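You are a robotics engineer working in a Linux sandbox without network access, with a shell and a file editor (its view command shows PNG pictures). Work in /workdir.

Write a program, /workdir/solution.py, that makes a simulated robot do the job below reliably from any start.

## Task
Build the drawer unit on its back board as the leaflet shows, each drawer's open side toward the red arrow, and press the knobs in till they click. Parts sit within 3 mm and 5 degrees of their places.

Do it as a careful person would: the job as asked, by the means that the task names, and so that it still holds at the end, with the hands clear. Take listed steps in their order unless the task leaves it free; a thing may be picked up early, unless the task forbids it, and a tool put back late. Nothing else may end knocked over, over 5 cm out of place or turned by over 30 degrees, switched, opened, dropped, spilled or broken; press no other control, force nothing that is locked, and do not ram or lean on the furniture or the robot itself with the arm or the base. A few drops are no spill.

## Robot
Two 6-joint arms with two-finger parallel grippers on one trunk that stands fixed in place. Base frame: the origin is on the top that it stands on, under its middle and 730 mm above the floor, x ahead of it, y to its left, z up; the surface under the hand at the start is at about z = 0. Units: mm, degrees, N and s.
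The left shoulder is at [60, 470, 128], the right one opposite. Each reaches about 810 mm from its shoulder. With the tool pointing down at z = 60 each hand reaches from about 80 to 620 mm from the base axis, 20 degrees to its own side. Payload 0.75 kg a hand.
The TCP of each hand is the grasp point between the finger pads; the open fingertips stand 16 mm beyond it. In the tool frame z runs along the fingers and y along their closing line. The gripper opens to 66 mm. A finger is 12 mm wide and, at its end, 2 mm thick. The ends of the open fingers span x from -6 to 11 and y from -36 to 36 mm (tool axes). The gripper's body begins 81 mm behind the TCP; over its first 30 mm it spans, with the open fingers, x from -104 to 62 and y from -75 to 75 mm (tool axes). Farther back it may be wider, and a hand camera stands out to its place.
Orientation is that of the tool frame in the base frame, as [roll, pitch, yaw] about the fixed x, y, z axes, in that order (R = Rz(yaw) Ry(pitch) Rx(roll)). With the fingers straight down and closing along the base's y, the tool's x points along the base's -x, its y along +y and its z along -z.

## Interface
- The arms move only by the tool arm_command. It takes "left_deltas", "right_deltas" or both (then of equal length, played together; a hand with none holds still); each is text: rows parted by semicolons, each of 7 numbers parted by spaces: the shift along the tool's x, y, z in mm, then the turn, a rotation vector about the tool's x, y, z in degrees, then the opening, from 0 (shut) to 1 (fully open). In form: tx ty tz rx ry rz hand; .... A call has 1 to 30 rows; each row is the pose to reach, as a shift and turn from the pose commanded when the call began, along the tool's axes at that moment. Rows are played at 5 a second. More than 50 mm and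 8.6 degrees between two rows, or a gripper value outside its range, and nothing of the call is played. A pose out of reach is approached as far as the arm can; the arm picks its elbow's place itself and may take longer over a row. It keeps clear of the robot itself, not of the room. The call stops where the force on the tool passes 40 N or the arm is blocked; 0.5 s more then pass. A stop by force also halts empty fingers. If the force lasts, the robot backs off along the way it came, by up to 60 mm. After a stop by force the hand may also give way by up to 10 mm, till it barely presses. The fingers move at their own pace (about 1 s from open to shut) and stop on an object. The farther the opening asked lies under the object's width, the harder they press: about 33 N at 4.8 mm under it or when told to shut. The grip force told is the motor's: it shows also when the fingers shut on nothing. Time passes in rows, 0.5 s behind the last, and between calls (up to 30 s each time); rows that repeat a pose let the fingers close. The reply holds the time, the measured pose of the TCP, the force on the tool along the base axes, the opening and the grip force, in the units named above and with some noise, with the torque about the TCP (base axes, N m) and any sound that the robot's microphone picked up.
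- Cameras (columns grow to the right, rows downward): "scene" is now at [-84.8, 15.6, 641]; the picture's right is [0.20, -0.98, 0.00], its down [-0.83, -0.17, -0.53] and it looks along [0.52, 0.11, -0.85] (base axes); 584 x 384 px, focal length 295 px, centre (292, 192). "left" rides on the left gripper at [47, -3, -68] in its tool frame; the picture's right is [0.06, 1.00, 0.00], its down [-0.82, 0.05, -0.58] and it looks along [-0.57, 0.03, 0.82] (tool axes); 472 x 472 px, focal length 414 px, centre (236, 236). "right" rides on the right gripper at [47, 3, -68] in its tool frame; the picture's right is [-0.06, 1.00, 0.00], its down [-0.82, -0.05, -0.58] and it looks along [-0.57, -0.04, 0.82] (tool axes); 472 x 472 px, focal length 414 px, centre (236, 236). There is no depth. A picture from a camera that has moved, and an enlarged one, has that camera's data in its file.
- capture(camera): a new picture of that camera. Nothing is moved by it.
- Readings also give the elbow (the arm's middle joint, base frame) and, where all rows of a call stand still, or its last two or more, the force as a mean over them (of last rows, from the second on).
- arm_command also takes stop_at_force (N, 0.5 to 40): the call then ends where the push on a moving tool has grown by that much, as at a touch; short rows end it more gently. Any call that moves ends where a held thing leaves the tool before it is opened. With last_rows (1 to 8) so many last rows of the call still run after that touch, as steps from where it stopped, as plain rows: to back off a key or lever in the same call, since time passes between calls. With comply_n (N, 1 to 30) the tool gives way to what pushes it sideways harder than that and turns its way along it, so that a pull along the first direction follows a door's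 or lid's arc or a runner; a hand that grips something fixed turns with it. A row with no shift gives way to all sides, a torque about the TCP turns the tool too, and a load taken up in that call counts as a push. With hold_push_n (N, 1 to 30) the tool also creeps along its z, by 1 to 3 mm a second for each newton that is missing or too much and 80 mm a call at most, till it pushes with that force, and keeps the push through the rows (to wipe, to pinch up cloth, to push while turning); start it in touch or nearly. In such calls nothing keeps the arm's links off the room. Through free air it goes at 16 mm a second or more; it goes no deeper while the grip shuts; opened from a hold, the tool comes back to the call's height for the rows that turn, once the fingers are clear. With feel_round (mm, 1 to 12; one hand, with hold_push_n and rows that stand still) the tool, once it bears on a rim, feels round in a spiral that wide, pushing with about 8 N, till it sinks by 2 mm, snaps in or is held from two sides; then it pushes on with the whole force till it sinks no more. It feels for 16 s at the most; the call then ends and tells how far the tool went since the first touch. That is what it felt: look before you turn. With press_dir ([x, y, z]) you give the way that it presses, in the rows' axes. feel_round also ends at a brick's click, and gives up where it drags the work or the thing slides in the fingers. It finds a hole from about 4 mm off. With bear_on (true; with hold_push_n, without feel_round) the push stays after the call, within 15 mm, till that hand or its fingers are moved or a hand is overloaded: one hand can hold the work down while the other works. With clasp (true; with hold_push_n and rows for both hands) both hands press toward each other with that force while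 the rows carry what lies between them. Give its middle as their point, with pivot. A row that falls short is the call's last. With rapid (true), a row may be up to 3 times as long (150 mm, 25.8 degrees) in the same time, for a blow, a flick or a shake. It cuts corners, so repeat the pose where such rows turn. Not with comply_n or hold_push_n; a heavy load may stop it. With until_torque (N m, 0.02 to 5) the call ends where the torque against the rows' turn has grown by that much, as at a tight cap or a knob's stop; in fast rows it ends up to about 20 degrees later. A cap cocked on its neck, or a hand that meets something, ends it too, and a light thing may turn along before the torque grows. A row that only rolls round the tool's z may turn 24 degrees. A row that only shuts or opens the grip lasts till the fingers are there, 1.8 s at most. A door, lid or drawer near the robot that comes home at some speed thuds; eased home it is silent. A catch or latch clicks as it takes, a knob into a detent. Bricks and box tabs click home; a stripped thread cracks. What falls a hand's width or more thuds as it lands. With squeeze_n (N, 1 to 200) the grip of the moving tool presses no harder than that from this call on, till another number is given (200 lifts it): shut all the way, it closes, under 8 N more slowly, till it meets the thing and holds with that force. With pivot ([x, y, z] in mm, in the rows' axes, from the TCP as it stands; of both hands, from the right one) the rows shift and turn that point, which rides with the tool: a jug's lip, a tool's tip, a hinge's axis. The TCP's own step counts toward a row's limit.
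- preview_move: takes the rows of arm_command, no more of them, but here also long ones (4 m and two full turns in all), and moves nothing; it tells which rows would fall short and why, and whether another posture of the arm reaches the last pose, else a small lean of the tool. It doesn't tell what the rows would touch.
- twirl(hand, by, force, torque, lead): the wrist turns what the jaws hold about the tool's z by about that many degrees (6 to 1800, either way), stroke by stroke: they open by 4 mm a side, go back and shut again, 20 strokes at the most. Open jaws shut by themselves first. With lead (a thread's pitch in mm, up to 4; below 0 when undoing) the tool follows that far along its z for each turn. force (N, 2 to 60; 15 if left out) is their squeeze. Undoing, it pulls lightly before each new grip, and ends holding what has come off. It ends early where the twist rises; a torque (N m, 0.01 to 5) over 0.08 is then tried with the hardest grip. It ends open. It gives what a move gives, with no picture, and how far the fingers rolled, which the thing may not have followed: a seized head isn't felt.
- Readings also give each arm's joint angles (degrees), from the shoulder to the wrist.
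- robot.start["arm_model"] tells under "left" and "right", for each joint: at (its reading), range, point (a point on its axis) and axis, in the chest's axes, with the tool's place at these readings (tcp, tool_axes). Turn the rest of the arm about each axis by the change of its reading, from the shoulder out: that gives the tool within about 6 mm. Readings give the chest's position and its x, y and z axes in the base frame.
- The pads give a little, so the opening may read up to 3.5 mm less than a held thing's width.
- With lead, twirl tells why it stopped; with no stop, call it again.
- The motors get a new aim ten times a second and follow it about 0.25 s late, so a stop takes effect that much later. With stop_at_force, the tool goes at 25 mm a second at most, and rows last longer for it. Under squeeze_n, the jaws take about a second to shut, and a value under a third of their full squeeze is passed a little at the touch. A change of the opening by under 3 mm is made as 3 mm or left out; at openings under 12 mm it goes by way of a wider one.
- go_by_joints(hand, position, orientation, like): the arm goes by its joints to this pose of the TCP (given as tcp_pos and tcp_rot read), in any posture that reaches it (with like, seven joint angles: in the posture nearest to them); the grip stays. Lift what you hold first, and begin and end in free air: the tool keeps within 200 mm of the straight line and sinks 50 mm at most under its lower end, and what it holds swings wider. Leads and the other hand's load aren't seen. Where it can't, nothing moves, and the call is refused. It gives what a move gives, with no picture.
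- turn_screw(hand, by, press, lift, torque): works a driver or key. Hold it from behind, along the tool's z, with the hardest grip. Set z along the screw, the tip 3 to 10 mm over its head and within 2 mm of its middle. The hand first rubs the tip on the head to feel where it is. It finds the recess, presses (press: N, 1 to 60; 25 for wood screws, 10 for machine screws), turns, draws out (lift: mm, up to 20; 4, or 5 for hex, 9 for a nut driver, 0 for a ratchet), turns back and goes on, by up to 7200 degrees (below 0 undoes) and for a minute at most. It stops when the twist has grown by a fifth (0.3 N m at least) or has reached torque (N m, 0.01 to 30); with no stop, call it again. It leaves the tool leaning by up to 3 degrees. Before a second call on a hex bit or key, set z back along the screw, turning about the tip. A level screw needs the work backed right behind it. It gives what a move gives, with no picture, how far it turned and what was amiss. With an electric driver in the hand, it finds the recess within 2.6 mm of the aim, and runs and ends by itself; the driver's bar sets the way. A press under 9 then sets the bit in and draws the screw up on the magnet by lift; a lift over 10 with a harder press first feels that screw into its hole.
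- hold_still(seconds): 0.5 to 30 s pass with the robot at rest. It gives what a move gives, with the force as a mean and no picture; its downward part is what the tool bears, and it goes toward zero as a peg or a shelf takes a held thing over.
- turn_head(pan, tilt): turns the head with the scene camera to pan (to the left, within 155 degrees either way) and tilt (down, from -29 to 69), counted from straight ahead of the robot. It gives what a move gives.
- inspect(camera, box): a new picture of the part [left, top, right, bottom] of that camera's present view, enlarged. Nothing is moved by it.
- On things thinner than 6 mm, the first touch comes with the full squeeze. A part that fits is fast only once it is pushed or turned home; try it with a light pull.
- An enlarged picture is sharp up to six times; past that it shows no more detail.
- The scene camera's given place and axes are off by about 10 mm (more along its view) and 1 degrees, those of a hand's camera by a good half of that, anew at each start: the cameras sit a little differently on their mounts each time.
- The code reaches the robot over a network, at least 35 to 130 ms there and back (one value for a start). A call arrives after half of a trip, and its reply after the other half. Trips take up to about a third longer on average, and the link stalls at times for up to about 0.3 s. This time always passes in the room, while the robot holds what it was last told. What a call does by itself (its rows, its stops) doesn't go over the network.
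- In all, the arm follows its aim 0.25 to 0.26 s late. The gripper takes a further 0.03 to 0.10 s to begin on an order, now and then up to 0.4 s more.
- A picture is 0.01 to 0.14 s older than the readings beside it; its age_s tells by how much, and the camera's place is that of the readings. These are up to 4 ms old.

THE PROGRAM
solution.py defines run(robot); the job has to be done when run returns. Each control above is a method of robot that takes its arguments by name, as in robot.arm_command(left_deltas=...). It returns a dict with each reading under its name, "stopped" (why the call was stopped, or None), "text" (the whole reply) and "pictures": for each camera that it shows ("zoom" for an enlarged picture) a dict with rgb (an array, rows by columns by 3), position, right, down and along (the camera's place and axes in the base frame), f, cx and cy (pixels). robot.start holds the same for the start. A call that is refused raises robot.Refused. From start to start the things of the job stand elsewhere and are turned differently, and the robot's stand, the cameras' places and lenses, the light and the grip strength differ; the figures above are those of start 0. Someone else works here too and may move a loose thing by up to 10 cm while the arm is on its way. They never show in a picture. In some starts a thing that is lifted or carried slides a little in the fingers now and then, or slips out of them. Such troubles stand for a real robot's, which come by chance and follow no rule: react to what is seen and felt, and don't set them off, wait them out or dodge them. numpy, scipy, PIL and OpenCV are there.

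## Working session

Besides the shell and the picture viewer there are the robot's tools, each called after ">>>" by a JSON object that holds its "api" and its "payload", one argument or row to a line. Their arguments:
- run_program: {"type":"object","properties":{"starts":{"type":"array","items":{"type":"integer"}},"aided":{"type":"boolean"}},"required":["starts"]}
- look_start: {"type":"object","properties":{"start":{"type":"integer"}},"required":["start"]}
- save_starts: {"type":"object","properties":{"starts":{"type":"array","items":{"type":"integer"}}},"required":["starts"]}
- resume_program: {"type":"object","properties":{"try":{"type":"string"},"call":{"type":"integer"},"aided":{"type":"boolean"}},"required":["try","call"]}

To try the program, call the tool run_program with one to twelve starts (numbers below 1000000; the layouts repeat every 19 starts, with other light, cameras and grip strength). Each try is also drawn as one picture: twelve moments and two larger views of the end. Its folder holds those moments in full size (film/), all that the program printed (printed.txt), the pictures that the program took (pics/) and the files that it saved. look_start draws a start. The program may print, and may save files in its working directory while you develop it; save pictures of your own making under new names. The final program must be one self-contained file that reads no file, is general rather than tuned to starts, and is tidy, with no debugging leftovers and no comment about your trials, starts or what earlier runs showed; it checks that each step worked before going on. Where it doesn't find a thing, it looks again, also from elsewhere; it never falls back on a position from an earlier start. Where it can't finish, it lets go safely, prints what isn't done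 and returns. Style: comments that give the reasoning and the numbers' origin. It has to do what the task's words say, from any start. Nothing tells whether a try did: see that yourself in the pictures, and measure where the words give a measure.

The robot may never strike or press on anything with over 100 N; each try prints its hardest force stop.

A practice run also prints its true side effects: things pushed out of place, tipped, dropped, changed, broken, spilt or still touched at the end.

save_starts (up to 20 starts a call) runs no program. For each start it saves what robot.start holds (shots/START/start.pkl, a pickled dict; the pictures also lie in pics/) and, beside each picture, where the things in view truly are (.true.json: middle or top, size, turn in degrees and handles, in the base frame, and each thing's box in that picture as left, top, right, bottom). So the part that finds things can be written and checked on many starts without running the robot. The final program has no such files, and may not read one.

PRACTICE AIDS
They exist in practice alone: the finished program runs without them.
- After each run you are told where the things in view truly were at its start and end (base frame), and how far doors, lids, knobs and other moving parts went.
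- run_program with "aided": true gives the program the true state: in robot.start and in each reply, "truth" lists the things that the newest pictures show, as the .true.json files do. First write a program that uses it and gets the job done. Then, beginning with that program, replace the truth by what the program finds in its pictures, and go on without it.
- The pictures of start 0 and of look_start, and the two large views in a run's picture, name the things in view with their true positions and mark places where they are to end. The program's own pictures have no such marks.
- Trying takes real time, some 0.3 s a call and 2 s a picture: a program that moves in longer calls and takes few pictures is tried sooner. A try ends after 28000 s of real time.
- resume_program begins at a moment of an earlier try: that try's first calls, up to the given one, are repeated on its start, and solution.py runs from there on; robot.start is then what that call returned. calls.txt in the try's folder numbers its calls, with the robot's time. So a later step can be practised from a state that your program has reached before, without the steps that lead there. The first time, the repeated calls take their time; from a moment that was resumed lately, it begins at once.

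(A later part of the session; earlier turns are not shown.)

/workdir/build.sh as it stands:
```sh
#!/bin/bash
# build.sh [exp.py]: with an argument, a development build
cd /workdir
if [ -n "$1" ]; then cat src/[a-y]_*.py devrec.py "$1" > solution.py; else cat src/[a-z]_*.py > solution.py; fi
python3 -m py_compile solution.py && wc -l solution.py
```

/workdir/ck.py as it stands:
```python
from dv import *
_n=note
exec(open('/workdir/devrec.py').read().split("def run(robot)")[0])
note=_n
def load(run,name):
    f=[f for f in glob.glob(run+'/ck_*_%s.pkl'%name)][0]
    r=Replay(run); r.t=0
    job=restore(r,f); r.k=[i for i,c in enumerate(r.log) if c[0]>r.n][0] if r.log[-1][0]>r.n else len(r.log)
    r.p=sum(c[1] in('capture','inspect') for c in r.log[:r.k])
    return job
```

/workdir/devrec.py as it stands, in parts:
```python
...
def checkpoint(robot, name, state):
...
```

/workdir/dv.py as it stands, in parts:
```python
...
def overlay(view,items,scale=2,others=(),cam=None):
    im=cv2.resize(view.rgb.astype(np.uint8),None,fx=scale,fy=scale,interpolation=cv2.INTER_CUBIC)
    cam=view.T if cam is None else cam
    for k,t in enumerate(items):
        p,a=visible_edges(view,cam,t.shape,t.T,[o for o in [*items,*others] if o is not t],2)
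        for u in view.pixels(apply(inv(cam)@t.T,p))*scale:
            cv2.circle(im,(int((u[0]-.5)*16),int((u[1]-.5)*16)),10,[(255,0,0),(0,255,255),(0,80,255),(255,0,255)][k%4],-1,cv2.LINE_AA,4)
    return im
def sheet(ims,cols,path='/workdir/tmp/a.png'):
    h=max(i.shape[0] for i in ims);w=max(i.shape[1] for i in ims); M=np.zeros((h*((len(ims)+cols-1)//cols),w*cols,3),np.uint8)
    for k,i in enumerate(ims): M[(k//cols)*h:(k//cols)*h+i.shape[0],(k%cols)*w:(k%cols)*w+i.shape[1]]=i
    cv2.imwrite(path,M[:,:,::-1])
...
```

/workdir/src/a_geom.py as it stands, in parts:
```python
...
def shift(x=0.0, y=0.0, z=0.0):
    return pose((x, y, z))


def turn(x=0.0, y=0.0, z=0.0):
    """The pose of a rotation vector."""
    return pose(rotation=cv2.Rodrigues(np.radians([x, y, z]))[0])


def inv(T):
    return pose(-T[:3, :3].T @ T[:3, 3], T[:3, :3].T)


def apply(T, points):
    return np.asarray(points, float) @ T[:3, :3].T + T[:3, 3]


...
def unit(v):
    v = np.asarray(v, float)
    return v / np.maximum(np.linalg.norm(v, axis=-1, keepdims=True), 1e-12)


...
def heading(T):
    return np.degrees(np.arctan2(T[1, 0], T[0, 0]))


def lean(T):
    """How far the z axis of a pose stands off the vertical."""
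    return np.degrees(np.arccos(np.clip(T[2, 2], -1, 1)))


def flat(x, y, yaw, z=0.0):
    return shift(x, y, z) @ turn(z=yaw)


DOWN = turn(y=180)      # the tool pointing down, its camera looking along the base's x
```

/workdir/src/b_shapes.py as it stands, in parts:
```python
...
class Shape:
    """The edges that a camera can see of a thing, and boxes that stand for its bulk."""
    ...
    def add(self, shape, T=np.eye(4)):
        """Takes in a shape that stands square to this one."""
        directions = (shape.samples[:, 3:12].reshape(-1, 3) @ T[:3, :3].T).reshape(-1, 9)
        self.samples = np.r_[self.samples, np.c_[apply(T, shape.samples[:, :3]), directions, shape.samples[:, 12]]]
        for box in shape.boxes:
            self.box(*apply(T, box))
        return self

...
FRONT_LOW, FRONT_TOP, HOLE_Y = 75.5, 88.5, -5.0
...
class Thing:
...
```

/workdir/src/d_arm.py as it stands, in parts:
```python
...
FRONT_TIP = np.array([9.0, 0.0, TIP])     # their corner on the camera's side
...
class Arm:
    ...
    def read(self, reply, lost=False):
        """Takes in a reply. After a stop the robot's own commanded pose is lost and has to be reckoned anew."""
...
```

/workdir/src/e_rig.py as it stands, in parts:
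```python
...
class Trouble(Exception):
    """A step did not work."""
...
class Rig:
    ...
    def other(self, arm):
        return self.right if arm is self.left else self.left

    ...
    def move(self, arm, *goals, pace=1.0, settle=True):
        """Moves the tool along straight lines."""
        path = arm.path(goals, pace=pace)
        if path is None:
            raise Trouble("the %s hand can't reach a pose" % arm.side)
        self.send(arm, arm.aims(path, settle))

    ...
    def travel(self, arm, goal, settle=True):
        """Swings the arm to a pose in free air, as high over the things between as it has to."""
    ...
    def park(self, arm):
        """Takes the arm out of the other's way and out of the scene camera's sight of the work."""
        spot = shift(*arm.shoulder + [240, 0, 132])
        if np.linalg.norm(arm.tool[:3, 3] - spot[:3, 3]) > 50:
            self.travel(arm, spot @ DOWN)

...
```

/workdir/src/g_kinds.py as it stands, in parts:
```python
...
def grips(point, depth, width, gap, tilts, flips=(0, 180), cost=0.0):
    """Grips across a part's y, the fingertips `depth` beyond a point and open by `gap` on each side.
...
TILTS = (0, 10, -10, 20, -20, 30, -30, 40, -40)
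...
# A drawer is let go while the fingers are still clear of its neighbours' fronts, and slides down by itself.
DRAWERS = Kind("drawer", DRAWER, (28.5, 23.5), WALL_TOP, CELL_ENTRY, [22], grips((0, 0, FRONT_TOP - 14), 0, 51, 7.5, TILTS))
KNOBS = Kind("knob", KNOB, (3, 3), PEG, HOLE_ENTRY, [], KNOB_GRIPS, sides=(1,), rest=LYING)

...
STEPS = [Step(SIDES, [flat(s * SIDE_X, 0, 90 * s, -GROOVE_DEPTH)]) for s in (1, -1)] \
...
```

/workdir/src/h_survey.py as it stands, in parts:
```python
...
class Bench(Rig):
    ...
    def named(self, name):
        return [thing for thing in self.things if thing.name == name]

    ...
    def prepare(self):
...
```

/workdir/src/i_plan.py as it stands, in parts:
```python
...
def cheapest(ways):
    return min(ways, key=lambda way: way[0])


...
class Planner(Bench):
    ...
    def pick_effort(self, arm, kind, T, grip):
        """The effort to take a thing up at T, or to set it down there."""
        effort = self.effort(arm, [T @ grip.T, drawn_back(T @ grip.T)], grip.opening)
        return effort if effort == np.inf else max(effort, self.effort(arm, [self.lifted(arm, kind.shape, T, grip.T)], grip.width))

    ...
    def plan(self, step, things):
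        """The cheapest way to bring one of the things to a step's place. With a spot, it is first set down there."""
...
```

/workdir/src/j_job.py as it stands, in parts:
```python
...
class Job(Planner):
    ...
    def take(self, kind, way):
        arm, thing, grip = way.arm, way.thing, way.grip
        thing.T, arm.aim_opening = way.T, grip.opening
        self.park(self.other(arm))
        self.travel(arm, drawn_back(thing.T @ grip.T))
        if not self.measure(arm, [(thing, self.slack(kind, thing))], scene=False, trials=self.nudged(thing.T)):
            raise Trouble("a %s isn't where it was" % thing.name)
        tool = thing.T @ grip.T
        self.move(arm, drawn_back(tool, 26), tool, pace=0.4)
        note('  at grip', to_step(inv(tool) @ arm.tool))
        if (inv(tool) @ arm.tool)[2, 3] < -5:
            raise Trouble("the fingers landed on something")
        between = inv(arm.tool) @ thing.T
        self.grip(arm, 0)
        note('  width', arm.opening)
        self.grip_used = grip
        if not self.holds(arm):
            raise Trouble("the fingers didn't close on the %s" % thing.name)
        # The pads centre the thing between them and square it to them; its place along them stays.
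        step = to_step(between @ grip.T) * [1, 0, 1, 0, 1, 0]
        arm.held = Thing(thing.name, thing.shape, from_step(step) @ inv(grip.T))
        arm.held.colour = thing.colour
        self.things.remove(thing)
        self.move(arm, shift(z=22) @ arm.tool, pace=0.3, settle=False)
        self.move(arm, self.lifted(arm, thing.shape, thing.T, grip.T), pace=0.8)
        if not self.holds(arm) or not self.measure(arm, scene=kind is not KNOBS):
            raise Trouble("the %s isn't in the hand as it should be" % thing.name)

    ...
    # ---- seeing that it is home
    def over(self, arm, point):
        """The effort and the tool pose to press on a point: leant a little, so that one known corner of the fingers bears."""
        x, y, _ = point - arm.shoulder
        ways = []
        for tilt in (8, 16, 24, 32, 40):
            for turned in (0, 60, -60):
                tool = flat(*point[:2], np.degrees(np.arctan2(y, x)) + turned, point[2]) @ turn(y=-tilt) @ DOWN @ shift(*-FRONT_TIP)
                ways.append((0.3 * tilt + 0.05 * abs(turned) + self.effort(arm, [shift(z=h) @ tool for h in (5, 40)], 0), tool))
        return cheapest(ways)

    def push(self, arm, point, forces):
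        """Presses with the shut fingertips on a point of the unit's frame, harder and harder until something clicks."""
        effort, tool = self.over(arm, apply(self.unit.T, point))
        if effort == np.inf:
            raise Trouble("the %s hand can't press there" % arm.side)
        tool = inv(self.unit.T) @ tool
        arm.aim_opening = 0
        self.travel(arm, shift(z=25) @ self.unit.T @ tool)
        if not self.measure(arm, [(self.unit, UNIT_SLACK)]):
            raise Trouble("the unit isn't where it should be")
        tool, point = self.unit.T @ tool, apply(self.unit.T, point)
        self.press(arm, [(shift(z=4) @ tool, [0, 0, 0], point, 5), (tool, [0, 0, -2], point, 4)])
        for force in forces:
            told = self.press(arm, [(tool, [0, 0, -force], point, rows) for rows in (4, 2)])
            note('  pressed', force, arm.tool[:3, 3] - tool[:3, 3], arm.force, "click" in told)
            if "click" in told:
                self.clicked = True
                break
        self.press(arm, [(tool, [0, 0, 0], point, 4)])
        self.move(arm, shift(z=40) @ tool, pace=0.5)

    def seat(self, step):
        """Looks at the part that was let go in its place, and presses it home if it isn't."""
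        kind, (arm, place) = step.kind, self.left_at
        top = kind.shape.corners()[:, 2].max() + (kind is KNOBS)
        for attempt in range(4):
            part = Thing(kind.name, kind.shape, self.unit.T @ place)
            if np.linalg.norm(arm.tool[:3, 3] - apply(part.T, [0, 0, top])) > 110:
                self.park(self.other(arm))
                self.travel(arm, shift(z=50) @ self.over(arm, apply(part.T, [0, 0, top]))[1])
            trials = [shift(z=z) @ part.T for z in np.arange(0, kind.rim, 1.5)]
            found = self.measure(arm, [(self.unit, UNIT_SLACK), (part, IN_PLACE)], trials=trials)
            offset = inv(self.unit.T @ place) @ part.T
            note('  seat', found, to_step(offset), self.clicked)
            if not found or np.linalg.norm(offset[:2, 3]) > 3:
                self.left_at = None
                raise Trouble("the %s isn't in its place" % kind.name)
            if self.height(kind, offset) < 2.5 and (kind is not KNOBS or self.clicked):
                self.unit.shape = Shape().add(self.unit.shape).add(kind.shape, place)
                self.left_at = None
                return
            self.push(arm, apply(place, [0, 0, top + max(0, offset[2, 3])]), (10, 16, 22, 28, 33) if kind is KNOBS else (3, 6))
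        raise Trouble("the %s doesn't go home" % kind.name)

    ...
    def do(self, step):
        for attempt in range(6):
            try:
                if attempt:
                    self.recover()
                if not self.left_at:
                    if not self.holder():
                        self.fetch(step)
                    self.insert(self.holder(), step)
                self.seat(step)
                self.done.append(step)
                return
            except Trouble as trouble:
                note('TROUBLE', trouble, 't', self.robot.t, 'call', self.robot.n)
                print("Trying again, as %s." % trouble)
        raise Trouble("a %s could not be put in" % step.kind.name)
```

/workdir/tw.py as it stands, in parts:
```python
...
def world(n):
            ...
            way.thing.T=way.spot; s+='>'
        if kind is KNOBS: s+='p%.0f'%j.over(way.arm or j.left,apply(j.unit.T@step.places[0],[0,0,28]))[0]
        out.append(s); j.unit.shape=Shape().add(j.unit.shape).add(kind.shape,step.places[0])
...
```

```bash
cd /workdir && python3 - <<'EOF'
def sub(path,a,b,count=1):
    s=open(path).read(); assert a in s,(path,a); open(path,'w').write(s.replace(a,b,count))
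s=open('src/j_job.py').read()
a=s.index('    def over('); b=s.index('        tool = inv(self.unit.T) @ tool')
s=s[:a]+'''    def over(self, point):
        """The arm and the tool pose to press on a point: leant a little, so that one known corner of the fingers bears."""
        ways = []
        for arm in self.arms:
            x, y, _ = point - arm.shoulder
            for tilt, turned in ((tilt, turned) for tilt in (8, 16, 24, 32, 40) for turned in (0, 60, -60)):
                tool = flat(*point[:2], np.degrees(np.arctan2(y, x)) + turned, point[2]) @ turn(y=-tilt) @ DOWN @ shift(*-FRONT_TIP)
                cost = 0.3 * tilt + 0.05 * abs(turned) + 0.02 * np.linalg.norm(point - arm.tool[:3, 3])
                ways.append((cost + self.effort(arm, [shift(z=h) @ tool for h in (5, 50)], 0), arm, tool))
        effort, arm, tool = cheapest(ways)
        if effort == np.inf:
            raise Trouble("no hand can press there")
        self.park(self.other(arm))
        return arm, tool

    def push(self, point, forces):
        """Presses with the shut fingertips on a point of the unit's frame, harder and harder until something clicks."""
        arm, tool = self.over(apply(self.unit.T, point))
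'''+s[b:]
s=s.replace('''        self.move(arm, shift(z=40) @ tool, pace=0.5)
''','''        self.move(arm, shift(z=40) @ tool, pace=0.5)
        return arm
''')
s=s.replace('''                self.park(self.other(arm))
                self.travel(arm, shift(z=50) @ self.over(arm, apply(part.T, [0, 0, top]))[1])
''','''                arm, tool = self.over(apply(part.T, [0, 0, top]))
                self.travel(arm, shift(z=50) @ tool)
''')
s=s.replace("            self.push(arm, apply(place","            arm = self.push(apply(place")
open('src/j_job.py','w').write(s)
sub('tw.py',"        if kind is KNOBS: s+='p%.0f'%j.over(way.arm or j.left,apply(j.unit.T@step.places[0],[0,0,28]))[0]","        if kind is KNOBS: a,T=j.over(apply(j.unit.T@step.places[0],[0,0,28])); s+='p%s%.0f'%(a.side[0],180-lean(T))")
EOF
cat > t.py <<'EOF'
from tw import *
j=world(14)
for step in STEPS[:13]:
    way=j.plan(step,[th for th in j.named(step.kind.name) if th.colour==step.colour])
    if not way.arm:
        for d in j.named('drawer'):
            print(d.T[:2,3],heading(d.T))
            for arm in j.arms: print([float(round(j.pick_effort(arm,DRAWERS,d.T,g),0)) for g in DRAWERS.grips])
        print([(t.name,t.T[:2,3]) for t in j.things]); break
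    j.things.remove(way.thing)
    j.unit.shape=Shape().add(j.unit.shape).add(step.kind.shape,step.places[0])
EOF
python3 t.py | cut -c1-250
```

```text
[ 307. -183.] -91.0
[inf, inf, inf, inf, inf, inf, inf, inf, inf, inf, inf, inf, inf, inf, inf, inf, inf, inf]
[inf, inf, inf, inf, inf, inf, inf, inf, inf, inf, inf, inf, inf, inf, inf, inf, inf, inf]
[ 375. -175.] -89.0
[inf, inf, inf, inf, inf, inf, inf, inf, inf, inf, inf, inf, inf, inf, inf, inf, inf, inf]
[inf, inf, inf, inf, inf, inf, inf, inf, inf, inf, inf, inf, inf, inf, inf, inf, inf, inf]
[('pole', array([0., 0.])), ('unit', array([186.65,  42.52])), ('drawer', array([ 307., -183.])), ('drawer', array([ 375., -175.])), ('strip', array([ 335., -265.])), ('tray', array([ 330., -425.])), ('leaflet', array([490.,  75.])), ('knob', array([
```

```bash
cd /workdir && python3 - <<'EOF'
def sub(path,a,b,count=1):
    s=open(path).read(); assert a in s,(path,a); open(path,'w').write(s.replace(a,b,count))
sub('src/g_kinds.py','CELL_ENTRY, [22], grips((0, 0, FRONT_TOP - 14), 0, 51, 7.5, TILTS))','''CELL_ENTRY, [22],
               grips((0, 0, FRONT_TOP - 14), 0, 51, 7.5, TILTS) + grips((0, 0, FRONT_TOP - 10), 0, 51, 4, TILTS, cost=8))''')
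EOF
cat > exp.py <<'EOF'
def go(robot):
    job=Job(robot); job.prepare(); checkpoint(robot,'ready',job)
    for k,step in enumerate(STEPS[:9]):
        job.do(step); checkpoint(robot,'s%d'%k,job)
EOF
sed -i 's/                print("Trying again, as %s." % trouble)//' src/j_job.py; sed -i 's/for attempt in range(6):/for attempt in range(2):/' src/j_job.py
./build.sh exp.py; (timeout 900 python3 tw.py "range(19)" > tmp/tw.txt 2>&1 &)
```

```text
1781 solution.py
```

>>> {"api": "run_program", "payload": {
  "starts": [0,2,12,15]
}}

```text
start 0: the program ran to its end; ended at 341 s after 263 calls; force stops 0; side effects: cab end1 is still touched; picture: runs/016_start0/film.png
truly, at the start (base frame, mm): grooved back board middle [241.0, 149.0, 9.0], turned -15.0 degrees; short divider middle [207.0, 385.0, 46.0], turned -90.0 degrees; short divider middle [248.0, 385.0, 46.0], turned -90.0 degrees; long divider middle [289.0, 385.0, 46.0], turned -90.0 degrees; cross board middle [330.0, 385.0, 50.0], turned -90.0 degrees; cross board middle [371.0, 385.0, 50.0], turned -90.0 degrees; side board middle [412.0, 385.0, 50.0], turned -90.0 degrees; side board middle [453.0, 385.0, 50.0], turned -90.0 degrees; pale drawer middle [155.0, -26.0, 44.0], turned -102.0 degrees; dark drawer middle [170.0, -136.0, 44.0], turned -119.0 degrees; pale drawer middle [301.0, -169.0, 44.0], turned -86.0 degrees; dark drawer middle [274.0, -24.0, 44.0], turned -114.0 degrees; pale drawer middle [434.0, 46.0, 44.0], turned -83.0 degrees; dark drawer middle [425.0, -52.0, 44.0], turned -55.0 degrees; brass knob middle [210.0, -215.0, 23.0], turned 90.0 degrees; brass knob middle [220.0, -264.0, 9.0], turned 30.0 degrees
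truly, at the end (base frame, mm): grooved back board middle [237.0, 152.0, 9.0], turned -14.0 degrees; short divider middle [207.0, 385.0, 46.0], turned -90.0 degrees; short divider middle [248.0, 385.0, 46.0], turned -90.0 degrees; long divider middle [289.0, 385.0, 46.0], turned -90.0 degrees; cross board middle [248.0, 195.0, 52.0], turned 165.0 degrees; cross board middle [216.0, 89.0, 141.0], turned -16.0 degrees; side board middle [329.0, 115.0, 52.0], turned 76.0 degrees; side board middle [138.0, 164.0, 52.0], turned -105.0 degrees; pale drawer middle [155.0, -26.0, 44.0], turned -102.0 degrees; dark drawer middle [170.0, -136.0, 44.0], turned -119.0 degrees; pale drawer middle [301.0, -169.0, 44.0], turned -86.0 degrees; dark drawer middle [274.0, -24.0, 44.0], turned -114.0 degrees; pale drawer middle [434.0, 46.0, 44.0], turned -83.0 degrees; dark drawer middle [425.0, -52.0, 44.0], turned -55.0 degrees; brass knob middle [210.0, -215.0, 23.0], turned 90.0 degrees; brass knob middle [220.0, -264.0, 9.0], turned 30.0 degrees
Trouble('a cross board could not be put in')
real 538 sim 341 calls 263

start 2: the program ran to its end; ended at 319 s after 214 calls; force stops 0; side effects: cab upright2 is still touched; picture: runs/016_start2/film.png
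truly, at the start (base frame, mm): grooved back board middle [252.0, 99.0, 9.0], turned -87.0 degrees; short divider middle [207.0, 335.0, 46.0], turned -90.0 degrees; short divider middle [248.0, 335.0, 46.0], turned -90.0 degrees; long divider middle [289.0, 335.0, 46.0], turned -90.0 degrees; cross board middle [330.0, 335.0, 50.0], turned -90.0 degrees; cross board middle [371.0, 335.0, 50.0], turned -90.0 degrees; side board middle [412.0, 335.0, 50.0], turned -90.0 degrees; side board middle [453.0, 335.0, 50.0], turned -90.0 degrees; pale drawer middle [121.0, -76.0, 44.0], turned 32.0 degrees; dark drawer middle [212.0, -161.0, 44.0], turned -76.0 degrees; pale drawer middle [335.0, -203.0, 44.0], turned -83.0 degrees; dark drawer middle [318.0, -110.0, 44.0], turned -90.0 degrees; pale drawer middle [420.0, 6.0, 44.0], turned -89.0 degrees; dark drawer middle [420.0, -93.0, 44.0], turned -115.0 degrees; brass knob middle [210.0, -265.0, 23.0], turned 90.0 degrees; brass knob middle [207.0, -336.0, 9.0], turned -4.0 degrees
truly, at the end (base frame, mm): grooved back board middle [250.0, 99.0, 9.0], turned -86.0 degrees; short divider middle [267.0, 473.0, 236.0], turned 1.0 degrees; short divider middle [248.0, 335.0, 46.0], turned -90.0 degrees; long divider middle [238.0, 98.0, 56.0], turned -86.0 degrees; cross board middle [295.0, 101.0, 52.0], turned 94.0 degrees; cross board middle [181.0, 94.0, 52.0], turned -86.0 degrees; side board middle [244.0, -1.0, 52.0], turned 4.0 degrees; side board middle [231.0, 197.0, 52.0], turned -176.0 degrees; pale drawer middle [121.0, -76.0, 44.0], turned 32.0 degrees; dark drawer middle [212.0, -161.0, 44.0], turned -76.0 degrees; pale drawer middle [335.0, -203.0, 44.0], turned -83.0 degrees; dark drawer middle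 [318.0, -110.0, 44.0], turned -90.0 degrees; pale drawer middle [420.0, 6.0, 44.0], turned -89.0 degrees; dark drawer middle [420.0, -93.0, 44.0], turned -115.0 degrees; brass knob middle [210.0, -265.0, 23.0], turned 90.0 degrees; brass knob middle [207.0, -336.0, 9.0], turned -4.0 degrees
Trouble('a short divider could not be put in')
real 466 sim 317 calls 214

start 12: the program ran to its end; ended at 291 s after 199 calls; force stops 0; side effects: cab upright2 is still touched; picture: runs/016_start12/film.png
truly, at the start (base frame, mm): grooved back board middle [270.0, 236.0, 9.0], turned 149.0 degrees; short divider middle [207.0, 485.0, 46.0], turned -90.0 degrees; short divider middle [248.0, 485.0, 46.0], turned -90.0 degrees; long divider middle [289.0, 485.0, 46.0], turned -90.0 degrees; cross board middle [330.0, 485.0, 50.0], turned -90.0 degrees; cross board middle [371.0, 485.0, 50.0], turned -90.0 degrees; side board middle [412.0, 485.0, 50.0], turned -90.0 degrees; side board middle [453.0, 485.0, 50.0], turned -90.0 degrees; pale drawer middle [30.0, 166.0, 44.0], turned -55.0 degrees; dark drawer middle [151.0, -21.0, 44.0], turned -79.0 degrees; pale drawer middle [304.0, -44.0, 44.0], turned -82.0 degrees; dark drawer middle [274.0, 39.0, 44.0], turned -85.0 degrees; pale drawer middle [389.0, 32.0, 44.0], turned -93.0 degrees; dark drawer middle [399.0, -59.0, 44.0], turned -93.0 degrees; brass knob middle [210.0, -115.0, 23.0], turned 90.0 degrees; brass knob middle [198.0, -206.0, 9.0], turned 109.0 degrees
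truly, at the end (base frame, mm): grooved back board middle [269.0, 240.0, 9.0], turned 150.0 degrees; short divider middle [266.0, 472.0, 236.0], turned 0.0 degrees; short divider middle [248.0, 485.0, 46.0], turned -90.0 degrees; long divider middle [275.0, 251.0, 56.0], turned -30.0 degrees; cross board middle [246.0, 202.0, 52.0], turned -30.0 degrees; cross board middle [303.0, 300.0, 52.0], turned 150.0 degrees; side board middle [190.0, 301.0, 52.0], turned -120.0 degrees; side board middle [361.0, 201.0, 52.0], turned 60.0 degrees; pale drawer middle [30.0, 166.0, 44.0], turned -55.0 degrees; dark drawer middle [151.0, -21.0, 44.0], turned -79.0 degrees; pale drawer middle [304.0, -44.0, 44.0], turned -82.0 degrees; dark drawer middle [274.0, 39.0, 44.0], turned -85.0 degrees; pale drawer middle [389.0, 32.0, 44.0], turned -93.0 degrees; dark drawer middle [399.0, -59.0, 44.0], turned -93.0 degrees; brass knob middle [210.0, -115.0, 23.0], turned 90.0 degrees; brass knob middle [198.0, -206.0, 9.0], turned 109.0 degrees
Trouble('a short divider could not be put in')
real 459 sim 288 calls 199

start 15: the program ran to its end; ended at 244 s after 174 calls; force stops 0; side effects: cab end1 is still touched; picture: runs/016_start15/film.png
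truly, at the start (base frame, mm): grooved back board middle [274.0, 12.0, 9.0], turned -94.0 degrees; short divider middle [207.0, 285.0, 46.0], turned -90.0 degrees; short divider middle [248.0, 285.0, 46.0], turned -90.0 degrees; long divider middle [289.0, 285.0, 46.0], turned -90.0 degrees; cross board middle [330.0, 285.0, 50.0], turned -90.0 degrees; cross board middle [371.0, 285.0, 50.0], turned -90.0 degrees; side board middle [412.0, 285.0, 50.0], turned -90.0 degrees; side board middle [453.0, 285.0, 50.0], turned -90.0 degrees; pale drawer middle [107.0, -63.0, 44.0], turned -67.0 degrees; dark drawer middle [171.0, -234.0, 44.0], turned -76.0 degrees; pale drawer middle [344.0, -241.0, 44.0], turned -76.0 degrees; dark drawer middle [290.0, -156.0, 44.0], turned -96.0 degrees; pale drawer middle [431.0, -128.0, 44.0], turned -58.0 degrees; dark drawer middle [432.0, -240.0, 44.0], turned 162.0 degrees; brass knob middle [210.0, -315.0, 23.0], turned 90.0 degrees; brass knob middle [222.0, -363.0, 9.0], turned 61.0 degrees
truly, at the end (base frame, mm): grooved back board middle [273.0, 16.0, 9.0], turned -93.0 degrees; short divider middle [207.0, 285.0, 46.0], turned -90.0 degrees; short divider middle [248.0, 285.0, 46.0], turned -90.0 degrees; long divider middle [289.0, 285.0, 46.0], turned -90.0 degrees; cross board middle [317.0, 13.0, 52.0], turned 87.0 degrees; cross board middle [279.0, 469.0, 236.0], turned 2.0 degrees; side board middle [255.0, -83.0, 52.0], turned -3.0 degrees; side board middle [266.0, 115.0, 52.0], turned 177.0 degrees; pale drawer middle [107.0, -63.0, 44.0], turned -67.0 degrees; dark drawer middle [171.0, -234.0, 44.0], turned -76.0 degrees; pale drawer middle [344.0, -241.0, 44.0], turned -76.0 degrees; dark drawer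 middle [290.0, -156.0, 44.0], turned -96.0 degrees; pale drawer middle [431.0, -128.0, 44.0], turned -58.0 degrees; dark drawer middle [432.0, -240.0, 44.0], turned 162.0 degrees; brass knob middle [210.0, -315.0, 23.0], turned 90.0 degrees; brass knob middle [222.0, -363.0, 9.0], turned 61.0 degrees
Trouble('a cross board could not be put in')
real 384 sim 241 calls 174
```

```bash
cd /workdir && cat > nt.py <<'EOF'
import sys,re,glob
# nt.py run start from to [kinds]: compact notes
f=glob.glob('runs/%03d_start%s/notes.txt'%(int(sys.argv[1]),sys.argv[2]))[0]
L=open(f).read().split('\n'); a=sys.argv[3] if len(sys.argv)>3 else ''; b=sys.argv[4] if len(sys.argv)>4 and sys.argv[4] else 'Traceback'
keep=sys.argv[5].split(',') if len(sys.argv)>5 else None
on=False
for l in L:
    if a in l: on=True
    if on and b in l: break
    if not on or (keep and not any(l.strip().startswith(k) for k in keep)): continue
    if l.strip().startswith('measure') and not (keep and 'measure' in keep and 'X' in keep):
        m=re.findall(r'\[([^\]]*)\]',l); h=list(map(int,m[1].split())); e=list(map(int,m[2].split()))
        l='  m '+' '.join('%d/%d'%p for p in zip(h,e))+(' |'+' '.join(m[3].split()[-6:]) if len(m)>3 else '')
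    l=re.sub(r'(-?\d+\.\d)\d',r'\1',re.sub(r'(?<=\S) +',' ',l)).replace('array','').replace('[ ','[').replace(' ]',']')
    print(l[:170])
EOF
cat tmp/tw.txt; for s in 0 2 12 15; do echo == $s; python3 nt.py 16 $s '' '' drawers,TROUBLE,insert,checkpoint; done
```

```text
0 l4/0 l0/0 l4/0 l0/0 l0/0 l0/0 l0/0 l12/10 l8/10 l19/30 l13/10 l27/30 l32/40 r11/40pl8 r13/45pl8 r12/45pl8 r18/15pl8 r20/40pl8 r26/25pl8 12.2s
1 l4/0 l0/0 l4/0 l0/0 l0/0 l0/0 l0/0 l12/30 l10/20 l15/30 l17/20 r51/20>l8/20 l39/40 r9/15pl8 r12/40pl8 r10/30pl8 r43/0>l8/45pl8 r49/0>l8/45pl8 r51/0>l8/45pl8 44.9s
2 l5/0 l0/0 l4/0 l0/0 l0/0 l0/0 l0/0 l21/30 l15/10 r8/20 l15/20 r13/30 r8/20 r18/40pl8 r8/45pl8 r10/30pl8 r43/0>r8/45pl8 r43/0>r8/45pl8 r19/15pl8 27.4s
3 l8/0 l0/0 l4/0 l0/0 l0/0 l0/0 l0/0 l20/20 l0/0 r22/40 l16/20 r25/40 r16/30 l18/45pl8 r12/45pl8 r15/15pl8 r26/25pl8 r51/0>l8/45pl8 NONEpl8 18.0s
4 l4/0 l0/0 l4/0 l0/0 l0/0 l0/0 l0/0 l35/20 l12/10 r23/40 l41/30 r43/10>l4/10 r43/10>l4/10 r8/45pl8 r11/30pl8 r10/30pl8 r44/0>l9/15pl8 r49/0>r8/45pl8 r51/0>r8/45pl8 55.1s
5 l4/0 l0/0 l4/0 l0/0 l0/0 l0/0 l0/0 l9/20 l12/30 l12/30 l46/40 r33/30 r61/20>l12/10 r10/30pl8 r12/30pl8 r43/0>r8/45pl8 r26/25pl8 NONEpl8 NONEpl8 24.6s
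6 l4/0 l0/0 l4/0 l0/0 l0/0 l0/0 l0/0 l12/30 l12/30 l13/10 l40/40 r55/40>l4/10 r55/10>l10/0 r12/40pl8 r12/40pl8 r43/0>r8/45pl8 r18/15pl8 r26/25pl8 r26/25pl8 25.0s
7 l4/0 l0/0 l4/0 l0/0 l0/0 l0/0 l0/0 l15/20 l0/0 r14/30 l22/30 l15/20 r27/20 l18/45pl8 r12/45pl8 r9/15pl8 r24/15pl8 r9/15pl8 r26/25pl8 11.3s
8 l4/0 l0/0 l4/0 l0/0 l0/0 l0/0 l0/0 l8/20 l11/20 l24/30 l22/30 r47/10>l8/20 r43/0>l8/20 r12/40pl8 r12/40pl8 r44/0>l9/15pl8 r9/15pl8 r39/25pl8 r54/20>r8/45pl8 39.2s
9 l4/0 l0/0 l4/0 l0/0 l0/0 l0/0 l0/0 l27/20 l12/10 l21/40 l20/30 r43/10>l4/10 l29/40 r9/15pl8 r12/40pl8 r10/30pl8 r43/0>l8/45pl8 r49/20>l8/45pl8 r53/20>r8/45pl8 37.6s
10 l4/0 l0/0 l4/0 l0/0 l0/0 l0/0 l0/0 l22/30 l11/10 l37/40 l24/30 r47/0>l12/10 r31/30 r10/30pl8 r10/30pl8 r38/15pl8 r27/25pl8 r51/0>r8/45pl8 r54/20>r8/45pl8 37.9s
11 l4/0 l0/0 l4/0 l0/0 l0/0 l0/0 l0/0 l12/30 l12/30 r12/30 l18/20 r21/40 r13/20 l18/45pl8 r12/40pl8 r9/15pl8 r32/15pl8 r54/20>r8/45pl8 r56/20>r8/45pl8 23.7s
12 l4/0 l0/0 l4/0 l0/0 l0/0 l0/0 l0/0 l4/10 l0/0 l8/10 l16/10 l23/30 l16/30 r9/15pl8 r9/15pl8 l12/40pl8 l19/45pl8 r46/0>l8/45pl8 r54/20>l8/45pl8 24.1s
13 l4/0 l0/0 l4/0 l0/0 l0/0 l0/0 l0/0 l12/30 l11/20 l24/40 l26/30 r50/20>l4/10 l28/30 r12/40pl8 r15/50pl8 r33/40pl8 r9/15pl8 r26/25pl8 r65/20>r9/15pl8 26.7s
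14 l4/0 l0/0 l4/0 l5/0 l0/0 l0/0 l0/0 l20/20 l17/20 l28/40 r18/10 r26/0 r13/20 r10/30pl8 r10/30pl8 r43/0>r8/45pl8 r9/15pl8 r26/25pl8 r37/25pl8 19.0s
15 l43/20 l0/0 l12/10 l3/0 l4/10 l9/10 l0/0 r12/30 l8/20 r0/0 r19/20 r6/10 r10/0 r10/30pl8 r10/30pl16 r9/15pr8 r19/40pl8 r43/0>r8/45pl8 r51/0>r8/45pr8 34.3s
16 l42/20 l0/0 l10/10 l4/0 l2/0 l7/0 l0/0 r19/40 r12/30 r7/10 r18/30 r8/20 r8/20 r12/40pl8 r10/30pl16 r26/25pr16 r30/15pl8 r49/20>r8/45pl8 r51/0>r8/45pr8 24.7s
17 l4/0 l0/0 l4/0 l0/0 l0/0 l0/0 l0/0 l12/30 l4/10 l15/20 l28/40 r34/40 r20/30 l18/45pl8 r19/40pl8 r9/15pl8 r32/50pl8 r28/25pl8 r52/20>r8/45pl8 16.6s
18 l4/0 l0/0 l4/0 l0/0 l0/0 l0/0 l0/0 l9/20 l8/20 l17/40 l14/20 r51/30>l4/10 l32/30 r10/15pl8 r12/40pl8 r11/30pl8 r43/0>l8/45pl8 r43/0>l8/45pl8 NONEpl8 30.5s
== 0
drawers [(([288., -184.]), -87, 'pale'), (([412., -67.]), -55, 'dark'), (([157., -150.]), -120, 'dark'), (([261., -39.]), -115, 'dark'), (([143., -40.]), -102, 'pale'), (
checkpoint ready after call 34 t 55.4
insert side board [0, 0, 3, 8] t 67.9
checkpoint s0 after call 57 t 91.3
TROUBLE a side board isn't where it was t 101.5 call 60
drawers [(([288., -184.]), -86, 'pale'), (([412., -67.]), -55, 'dark'), (([157., -150.]), -120, 'dark'), (([143., -40.]), -102, 'pale'), (([261., -39.]), -115, 'dark'), (
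insert side board [0, 0, 0, 0] t 125.5
checkpoint s1 after call 102 t 143.3
insert cross board [0, 0] t 162.6
checkpoint s2 after call 131 t 187.5
insert cross board [0, 0] t 200.4
insert cross board [0, 0] t 215.3
insert cross board [0, 0] t 229.3
insert cross board [0, 0] t 241.5
insert cross board [0, 0] t 253.8
TROUBLE the cross board doesn't go in t 266.3 call 194
drawers [(([288., -184.]), -86, 'pale'), (([412., -67.]), -55, 'dark'), (([157., -150.]), -120, 'dark'), (([261., -39.]), -115, 'dark'), (([143., -40.]), -102, 'pale'), (
insert cross board [0, 0] t 272.5
insert cross board [0, 0] t 289.6
insert cross board [0, 0] t 303.4
insert cross board [0, 0] t 315.9
insert cross board [0, 0] t 328.3
TROUBLE the cross board doesn't go in t 340.7 call 263
== 2
drawers [(([199., -161.]), -77, 'dark'), (([109., -76.]), 32, 'pale'), (([322., -205.]), -84, 'pale'), (([305., -111.]), -90, 'dark'), (([408., 4.]), -89, 'pale')]
checkpoint ready after call 33 t 56.0
insert side board [0, 0, 12, 15] t 70.3
checkpoint s0 after call 67 t 115.6
insert side board [0, 0, 0, 0] t 129.1
checkpoint s1 after call 92 t 153.1
insert cross board [0, 0] t 176.6
checkpoint s2 after call 123 t 207.7
TROUBLE a cross board isn't where it was t 211.8 call 125
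drawers [(([199., -161.]), -77, 'dark'), (([109., -76.]), 32, 'pale'), (([322., -205.]), -84, 'pale'), (([305., -111.]), -90, 'dark'), (([408., 3.]), -89, 'pale')]
insert cross board [0, 0] t 236.4
checkpoint s3 after call 168 t 261.1
insert long divider [0, 0, 0, 0, 0, 0] t 273.2
checkpoint s4 after call 196 t 297.7
insert short divider [] t 309.3
TROUBLE the short divider can't be brought to its place t 309.3 call 204
drawers [(([199., -161.]), -77, 'dark'), (([109., -76.]), 32, 'pale'), (([322., -205.]), -84, 'pale'), (([305., -111.]), -90, 'dark'), (([408., 4.]), -89, 'pale')]
insert short divider [] t 316.6
TROUBLE the short divider can't be brought to its place t 316.6 call 214
== 12
drawers [(([289., 29.]), -85, 'dark'), (([319., -54.]), -82, 'pale'), (([415., -70.]), -93, 'dark'), (([405., 22.]), -93, 'pale'), (([47., 157.]), -56, 'pale')]
checkpoint ready after call 33 t 54.2
insert side board [0, 0, 0, 0] t 67.7
checkpoint s0 after call 55 t 85.1
insert side board [0, 0, 0, 0] t 101.9
checkpoint s1 after call 79 t 126.2
insert cross board [0, 0] t 143.1
checkpoint s2 after call 108 t 167.2
insert cross board [0, 0] t 182.8
checkpoint s3 after call 138 t 210.7
insert long divider [0, 0, 0, 0] t 223.4
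checkpoint s4 after call 166 t 251.3
insert short divider [0, 0, 0, 0, 0, 0, 0, 0] t 263.9
insert short divider [] t 279.9
TROUBLE the short divider can't be brought to its place t 279.9 call 185
drawers [(([289., 29.]), -85, 'dark'), (([319., -54.]), -82, 'pale'), (([415., -70.]), -93, 'dark'), (([405., 22.]), -94, 'pale'), (([47., 157.]), -56, 'pale')]
insert short divider [] t 287.7
TROUBLE the short divider can't be brought to its place t 287.7 call 199
== 15
drawers [(([443., -256.]), 161, 'dark'), (([443., -144.]), -59, 'pale'), (([120., -74.]), -68, 'pale'), (([302., -171.]), -97, 'dark'), (([354., -255.]), -77, 'pale'), ((
checkpoint ready after call 33 t 54.9
insert side board [18, 18] t 67.7
checkpoint s0 after call 55 t 87.2
insert side board [0, 0, 0, 0] t 100.5
checkpoint s1 after call 77 t 119.2
insert cross board [0, 0] t 133.2
checkpoint s2 after call 106 t 163.5
insert cross board [0, 0] t 181.5
insert cross board [0, 0] t 195.7
insert cross board [0, 0] t 208.2
insert cross board [8, 8] t 220.5
insert cross board [] t 232.8
TROUBLE the cross board can't be brought to its place t 232.8 call 159
drawers [(([443., -256.]), 161, 'dark'), (([443., -144.]), -59, 'pale'), (([120., -74.]), -68, 'pale'), (([302., -170.]), -97, 'dark'), (([354., -255.]), -77, 'pale'), ((
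insert cross board [] t 241.0
TROUBLE the cross board can't be brought to its place t 241.0 call 174
```

```bash
cd /workdir && python3 nt.py 16 0 'checkpoint s0' 'again' ; python3 nt.py 16 0 'checkpoint s1' 't 253.8' plan,insert,played,off,seat;  echo; python3 nt.py 16 15 'checkpoint s1' 'TROUBLE' plan,insert,played,off,seat; echo;  python3 nt.py 16 12 'checkpoint s3' 'TROUBLE'; python3 nt.py 16 2 'checkpoint s4' 'TROUBLE'
```

```text
checkpoint s0 after call 57 t 91.3
plan side board None 0.0 ('left', ([442.9 , 369.1, 8.]), 0, 12, False) t 91.3 call 57
  m 84/169 |0. 0.0 -2.5 -0.0 0.3 0.3
  m 88/168 |0. 0.0 -2.5 -0.0 0.3 0.3
  m 95/177 |0.0 0.0 -1.0 0.0 0.2 0.0
  m 69/165 |0.0 0.0 -1.3 0.0 0.3 0.1
  m 94/179 |0.0 0.0 -4.7 0.0 0.2 0.0
TROUBLE a side board isn't where it was t 101.5 call 60
plan cross board None 4.1 ('left', ([319.8, 369.7, 8.]), 0, 12, False) t 143.3 call 102
insert cross board [0, 0] t 162.6
  played [-2.0 2.3 84.1 -11.9 3.0 0.4] [-3.6 11.4 -3.9]
  off [-1.6 0.7 85.4 -12.6 2.9 0.1]
  played [1.0 -0.3 72. -0.3 -0.5 -0.0] [-0.2 -1.4 4.7]
  off [1.8 -1.6 71.3 -0.4 -1.2 0.1]
  played [1.2 -0.1 37.1 -0.0 -0.1 0.4] [0.4 -0.4 3.2]
  off [1.3 -0.7 37.8 0.1 0.0 0.5]
  played [0.9 0.8 1.4 0.1 -0.0 -0.1] [1.9 -4.4 19.3]
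  off [0.6 -0.3 0.6 0.0 0.0 0.2]
  seat True [0.5 -0.2 0.4 -0. 0.0 0.2] False
plan cross board None 0.0 ('left', ([360.7, 369.4, 8.]), 0, 12, False) t 187.5 call 131
insert cross board [0, 0] t 200.4
  played [-1.8 3.4 80.5 -11.1 3.6 0.4] [6.7 -12.1 -0.1]
  off [-1.9 4.4 80.3 -11.1 3.3 0.4]
  played [-1.7 0.6 73.2 0.2 0.3 0.0] [5. -9.1 1.9]
  off [-5.2 -4.0 74.2 -3.2 1.5 0.7]
insert cross board [0, 0] t 215.3
  played [-1.0 3.9 78.9 -11.1 3.7 0.6] [6.8 -12.8 0.4]
  off [-1.3 4.9 79. -10.9 3.5 0.5]
  played [-2.0 0.7 74.5 0.2 0.3 -0.0] [3.8 -5.9 2.1]
  off [-7.4 2.3 74.5 0.6 5.3 -0.4]
insert cross board [0, 0] t 229.3
  played [-1.1 3.6 79.5 -11.3 3.6 0.6] [5.3 -12.3 0.4]
  off [-1.3 4.2 79.7 -11.3 3.5 0.5]
  played [-2.5 0.8 74.6 0.1 0.3 0.1] [2.5 -5.9 0.2]
  off [-5.7 -4.2 75.5 -3.5 1.4 0.8]
insert cross board [0, 0] t 241.5
  played [-1.6 3.7 78.3 -11.1 3.6 0.5] [5.7 -12.3 0.2]
  off [-1.3 4.6 79.0 -10.9 3.3 0.5]
  played [-1.5 0.7 73.7 0.1 0.3 0.3] [3.7 -6.3 0.2]
  off [-5.8 -4.3 75.2 -3.5 1.7 0.7]

plan cross board None 10.2 ('left', ([349.1, 270.6, 8.]), 10, 12, False) t 119.2 call 77
insert cross board [0, 0] t 133.2
  played [-1.8 3.2 80. -11.2 2.6 1.0] [10.3 -15.3 2.1]
  off [-4.2 3.7 79.9 -11.5 2.9 1.]
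  played [1.3 -0.6 71.4 0.0 -0.4 -0.3] [-0.5 -0.1 2.6]
  off [-1.1 -0.7 71.0 -0.8 0.7 0.1]
  played [1.0 -0.1 38.2 0.0 -0.1 -0.] [2.6 -2.2 4.4]
  off [-1.1 0.4 38.2 -0.0 0.0 -0.1]
  played [1.7 -0.8 -0.1 0.2 -0.1 -0.0] [-1.8 3.6 10.1]
  off [-0.5 0.1 -0.0 0.2 -0.0 -0.0]
  seat True [-0.5 0.0 0.0 -0.1 -0. -0.0] False
plan cross board None 4.0 ('left', ([390.1, 270.0, 8.]), 10, 12, False) t 163.5 call 106
insert cross board [0, 0] t 181.5
  played [-3.9 2.4 81.9 -12.1 3.7 0.7] [-9.5 17.1 -6.1]
  off [-3.5 2.8 81.7 -12.1 3.7 0.7]
  played [-0.8 0.1 68.9 -0.3 0.7 0.1] [7.3 -17.5 2.9]
  off [-7.2 -0.2 69.8 -0.7 7.8 0.1]
insert cross board [0, 0] t 195.7
  played [-4.1 2.3 81.8 -12.1 3.5 0.4] [-7.5 12.6 -4.4]
  off [-4.0 2.4 81.6 -12.1 3.5 0.4]
  played [-0.4 -0.1 69.1 -0.2 0.6 -0.3] [7.2 -15.7 2.9]
  off [-7.8 -0.6 69.5 -0.3 8.3 -0.4]
insert cross board [0, 0] t 208.2
  played [-4.2 3.2 81.1 -11.9 3.5 0.3] [-8.4 12.1 -4.2]
  off [-3.9 3.1 80.7 -11.9 3.5 0.2]
  played [-2.0 -0.0 67.9 -0.3 1. -0.3] [7.9 -14.3 1.1]
  off [-7.6 -0.6 68.2 -0.5 7.7 -0.0]
insert cross board [8, 8] t 220.5
  played [-3.6 1.7 80.8 -12.0 3.4 0.4] [-9. 10.8 -4.3]
  off [-3.0 1.7 80.6 -12.0 3.4 0.4]
  played [-1.4 -0.4 68.9 -0.4 0.8 -0.1] [8.7 -13.7 0.9]
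  off [-7.5 -0.3 69.3 -0.4 7.7 -0.2]
insert cross board [] t 232.8

checkpoint s3 after call 138 t 210.7
plan long divider None 0.0 ('left', ([307.2, 474.7, 8.]), 0, 6, False) t 210.7 call 138
  m 136/212 |-0.0 0.0 -0.5 -0.3 0.3 0.0
  m 134/212 |-0.0 0. -0.5 -0.2 0.3 0.0
  m 134/189 |0.1 -0.0 -0.2 -0.2 -0.1 -0.3
  m 130/223 |0.0 -0.0 -0.1 -0.2 0.0 -0.2
  m 134/221 |0.0 -0.0 -5.3 0.4 -0.1 -0.2
  at grip [0.5 -1.4 1.5 0.4 0.0 0.1]
  width 5.1
  m 124/200 288/407 |2.1 0.9 -1.6 -0.7 -0.0 -0.3
  m 118/201 372/412 |2.1 0.9 -1.1 -0.7 -0.0 -0.3
  m 115/199 362/411 |3.1 0.8 -4.2 -0.7 2.7 -0.3
  m 121/201 378/419 |1.3 0.9 -0.4 -0.7 -2.7 -0.3
  m 124/198 242/402 |-0.1 0.9 -0.8 -0.7 0.3 -0.4
insert long divider [0, 0, 0, 0] t 223.4
  m 433/486 906/1000 134/194 367/379 |0.3 -0.6 4.3 0.1 0.3 0.2
  played [-1.2 1.5 74.7 -14.8 3.1 0.1] [0.8 -3.1 6.9]
  m 465/542 945/1028 114/201 350/366 |0.1 -0.0 0.0 0.6 -1.2 0.5
  off [0.2 1.1 74.9 -15.5 1.7 -0.2]
  played [-1.1 -0. 67.0 -0.0 0.2 0.1] [8.7 -8.3 2.6]
  m 344/536 929/1015 115/206 243/265 |-0.0 0.0 -0.0 -0.2 -0.2 -0.2
  off [-1.2 0.1 66.7 0.3 0.3 0.5]
  played [-0.4 -0.2 38.5 -0.0 0.2 0.1] [1.9 -0.6 6.1]
  m 322/468 1055/1123 111/205 213/239 |0.0 0.0 -0.2 -0.0 0.0 -0.2
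  m 311/464 1055/1123 112/206 212/238 |0.0 0.0 -0.2 -0.0 0.0 -0.2
  m 311/460 1051/1122 118/200 213/243 |0.2 0.0 -2.5 -0.1 -2.6 -0.2
  m 312/464 1054/1123 108/204 212/236 |0.0 0.0 -0.2 -0.0 2.9 -0.2
  m 318/459 1043/1122 116/199 210/244 |-2.0 0.0 -2.6 -0.2 -5.4 -0.2
  off [-1.0 0.3 37.8 0.0 0.5 0.6]
  played [0.0 -0.0 -0.2 0.0 -0.2 -0.3] [1.9 -2.6 16.]
  m 198/241 1031/1110 129/202 148/169 |-0.1 -0.3 -0.2 0.9 0.4 -0.1
  m 199/242 1030/1110 130/205 143/155 |-0.0 -0.3 -0.2 0.9 0.5 -0.1
  m 205/244 1030/1111 130/204 127/137 |-0.0 -0.3 -2.3 0.9 -2.2 -0.1
  m 211/251 1029/1114 132/208 137/145 |-2.5 -0.4 0.1 0.8 -4.9 -0.1
  m 197/242 1032/1107 129/206 152/163 |-2.5 -0.3 1.9 0.9 -2.2 -0.1
  off [-0.3 -0.8 -0.5 -0.8 0.6 -0.0]
  m 399/493 1115/1166 136/192 178/186 |0.1 -1.1 -0.0 -0.9 0.4 0.0
  seat True [0.0 -1.1 -0.0 -0.9 0.4 0.0] False
checkpoint s4 after call 166 t 251.3
plan short divider None 0.0 ('left', ([225.2, 475.0, 8.]), 0, 6, False) t 251.3 call 166
  m 69/90 |-0.0 0.0 -1.7 -0.2 0.4 0.1
  at grip [-0.6 -0.3 1.8 0.5 0.0 0.0]
  width 4.8
  m 36/107 185/263 |-0.7 0.5 0.7 -0.6 0.4 -0.0
  m 60/112 174/262 |0.3 0.4 0.4 -0.7 0.4 -0.0
  m 52/112 186/263 |0.9 0.3 -1.3 -0.7 3.2 -0.0
  m 62/120 112/269 |0.6 0.2 -2.1 -1.3 -0.1 0.2
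  m 62/112 181/265 |3.4 0.3 -0.6 -0.8 -5.2 -0.0
insert short divider [0, 0, 0, 0, 0, 0, 0, 0] t 263.9
  m 632/789 1068/1181 93/111 123/128 |0.2 -0.1 -0.1 0.4 -0.0 0.1
  played [-2.1 1.4 75.8 -14.8 5.0 0.8] [-8.9 8.6 -1.6]
  m 449/743 953/1043 83/110 95/110 |-0.5 0.1 -0.1 0.0 -1.5 0.1
  off [-0.7 -0.4 74.4 -14.8 3.2 0.8]
  played [1.3 0.7 65.7 -0.1 -0.0 0.0] [1.3 -5.5 5.5]
  m 476/605 946/1005 49/104 13/45 |3.6 0.3 -2.1 0.2 1.5 0.4
  m 475/603 947/1007 64/121 13/27 |-1.6 0.2 -4.7 0.3 0.3 0.4
  m 474/603 950/1009 63/109 34/43 |-1.1 0.0 -0.0 -0.2 0.3 -0.1
  m 476/600 947/1008 89/132 21/29 |-0.3 0.2 -2.1 0.2 0.6 0.3
  m 473/602 946/1006 64/130 13/30 |-1.8 0.2 -4.6 -0. -0.3 0.7
  off [-1.9 0.0 70.5 -0.6 9.6 -0.4]
insert short divider [] t 279.9
checkpoint s4 after call 196 t 297.7
plan short divider None 0.0 ('left', ([197.4, 334.4, 8.]), 0, 6, False) t 297.7 call 196
  m 92/124 |0.0 -0.0 0.8 0.4 -0.1 -0.0
  m 113/130 |0.0 0.0 1.7 0.5 0.0 0.1
  m 82/121 |0.0 -0.0 2.3 0.4 -0.1 -0.0
  m 90/154 |0.0 0.0 3.2 0.3 -0.2 0.1
  m 29/92 |0. -0.1 0.1 -0.0 0.1 -0.5
  at grip [0.4 -0.7 1.9 0.1 0.3 -0.1]
  width 4.8
  m 114/170 88/209 |-1.0 0.5 2.4 0.3 -0.5 0.2
  m 100/141 123/191 |-1.9 0.0 -0.4 -0.1 0.2 0.1
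  m 101/143 117/186 |0.3 0.0 1.8 -0.1 -2.4 0.0
  m 87/137 48/213 |-0.4 0.2 3.3 -0.0 -0.6 1.
  m 106/167 88/207 |-0.8 0.4 1.9 0.2 -0.4 0.1
insert short divider [] t 309.3
```

```bash
cd /workdir && cat >> ck.py <<'EOF'
def replay(run,ck,step,maxn=999):
    """Replays a step; gives the list of (call, views, things) for each measure."""
    job=load(run,ck); out=[]; views=[]
    hv,sv,me=job.hand_view,job.scene_view,job.measure
    job.hand_view=lambda a:(views.append(hv(a)),views[-1])[1]
    job.scene_view=lambda *a,**k:(views.append(sv(*a,**k)),views[-1])[1]
    def measure(arm,loose=(),**k):
        views.clear(); r=me(arm,loose,**k); views[0].T=arm.tool@arm.mount
        out.append((job.robot.log[job.robot.k-1][0],list(views),[Thing(t.name,t.shape,t.T) for t,_ in loose]+([arm.load] if arm.held else []),arm.blinds))
        if len(out)>=maxn: raise KeyboardInterrupt
        return r
    job.measure=measure; job.robot.n=0
    try: job.do(STEPS[step])
    except (KeyboardInterrupt,Trouble,AssertionError,IndexError) as e: print(repr(e))
    return job,out
def show(items,cols=3,size=620):
    ims=[]
    for v,things,blinds in items:
        ims.append(overlay(v,things,size/max(v.size),blinds))
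    sheet(ims,cols)
def quiet():
    global note
    note=lambda *a:None
EOF
cat > t.py <<'EOF'
from ck import *
import ck; ck.note=lambda *a:None
job,o=replay('runs/016_start0','s2',3,6)
print([x[0] for x in o])
j2,o2=replay('runs/016_start0','s0',1,1)
show([(o[k][1][1],o[k][2],o[k][3]) for k in (2,3,4)]+[(o2[0][1][0],o2[0][2],o2[0][3])],2,900)
EOF
python3 t.py | tail -3
```

```text
Traceback (most recent call last):
  File "/workdir/t.py", line 1, in <module>
    from ck import *
  File "/workdir/ck.py", line 1, in <module>
    from dv import *
  File "/workdir/dv.py", line 3, in <module>
    for f in sorted(glob.glob('/workdir/src/[a-y]_*.py')): exec(compile(open(f).read(),f,'exec'))
                                                           ~~~~^^^^^^^^^^^^^^^^^^^^^^^^^^^^^^^^^^
  File "/workdir/src/a_geom.py", line 6, in <module>
    from scipy.ndimage import gaussian_filter1d
  File "/workdir/nt.py", line 3, in <module>
    f=glob.glob('runs/%03d_start%s/notes.txt'%(int(sys.argv[1]),sys.argv[2]))[0]
                                                   ~~~~~~~~^^^
IndexError: list index out of range
```

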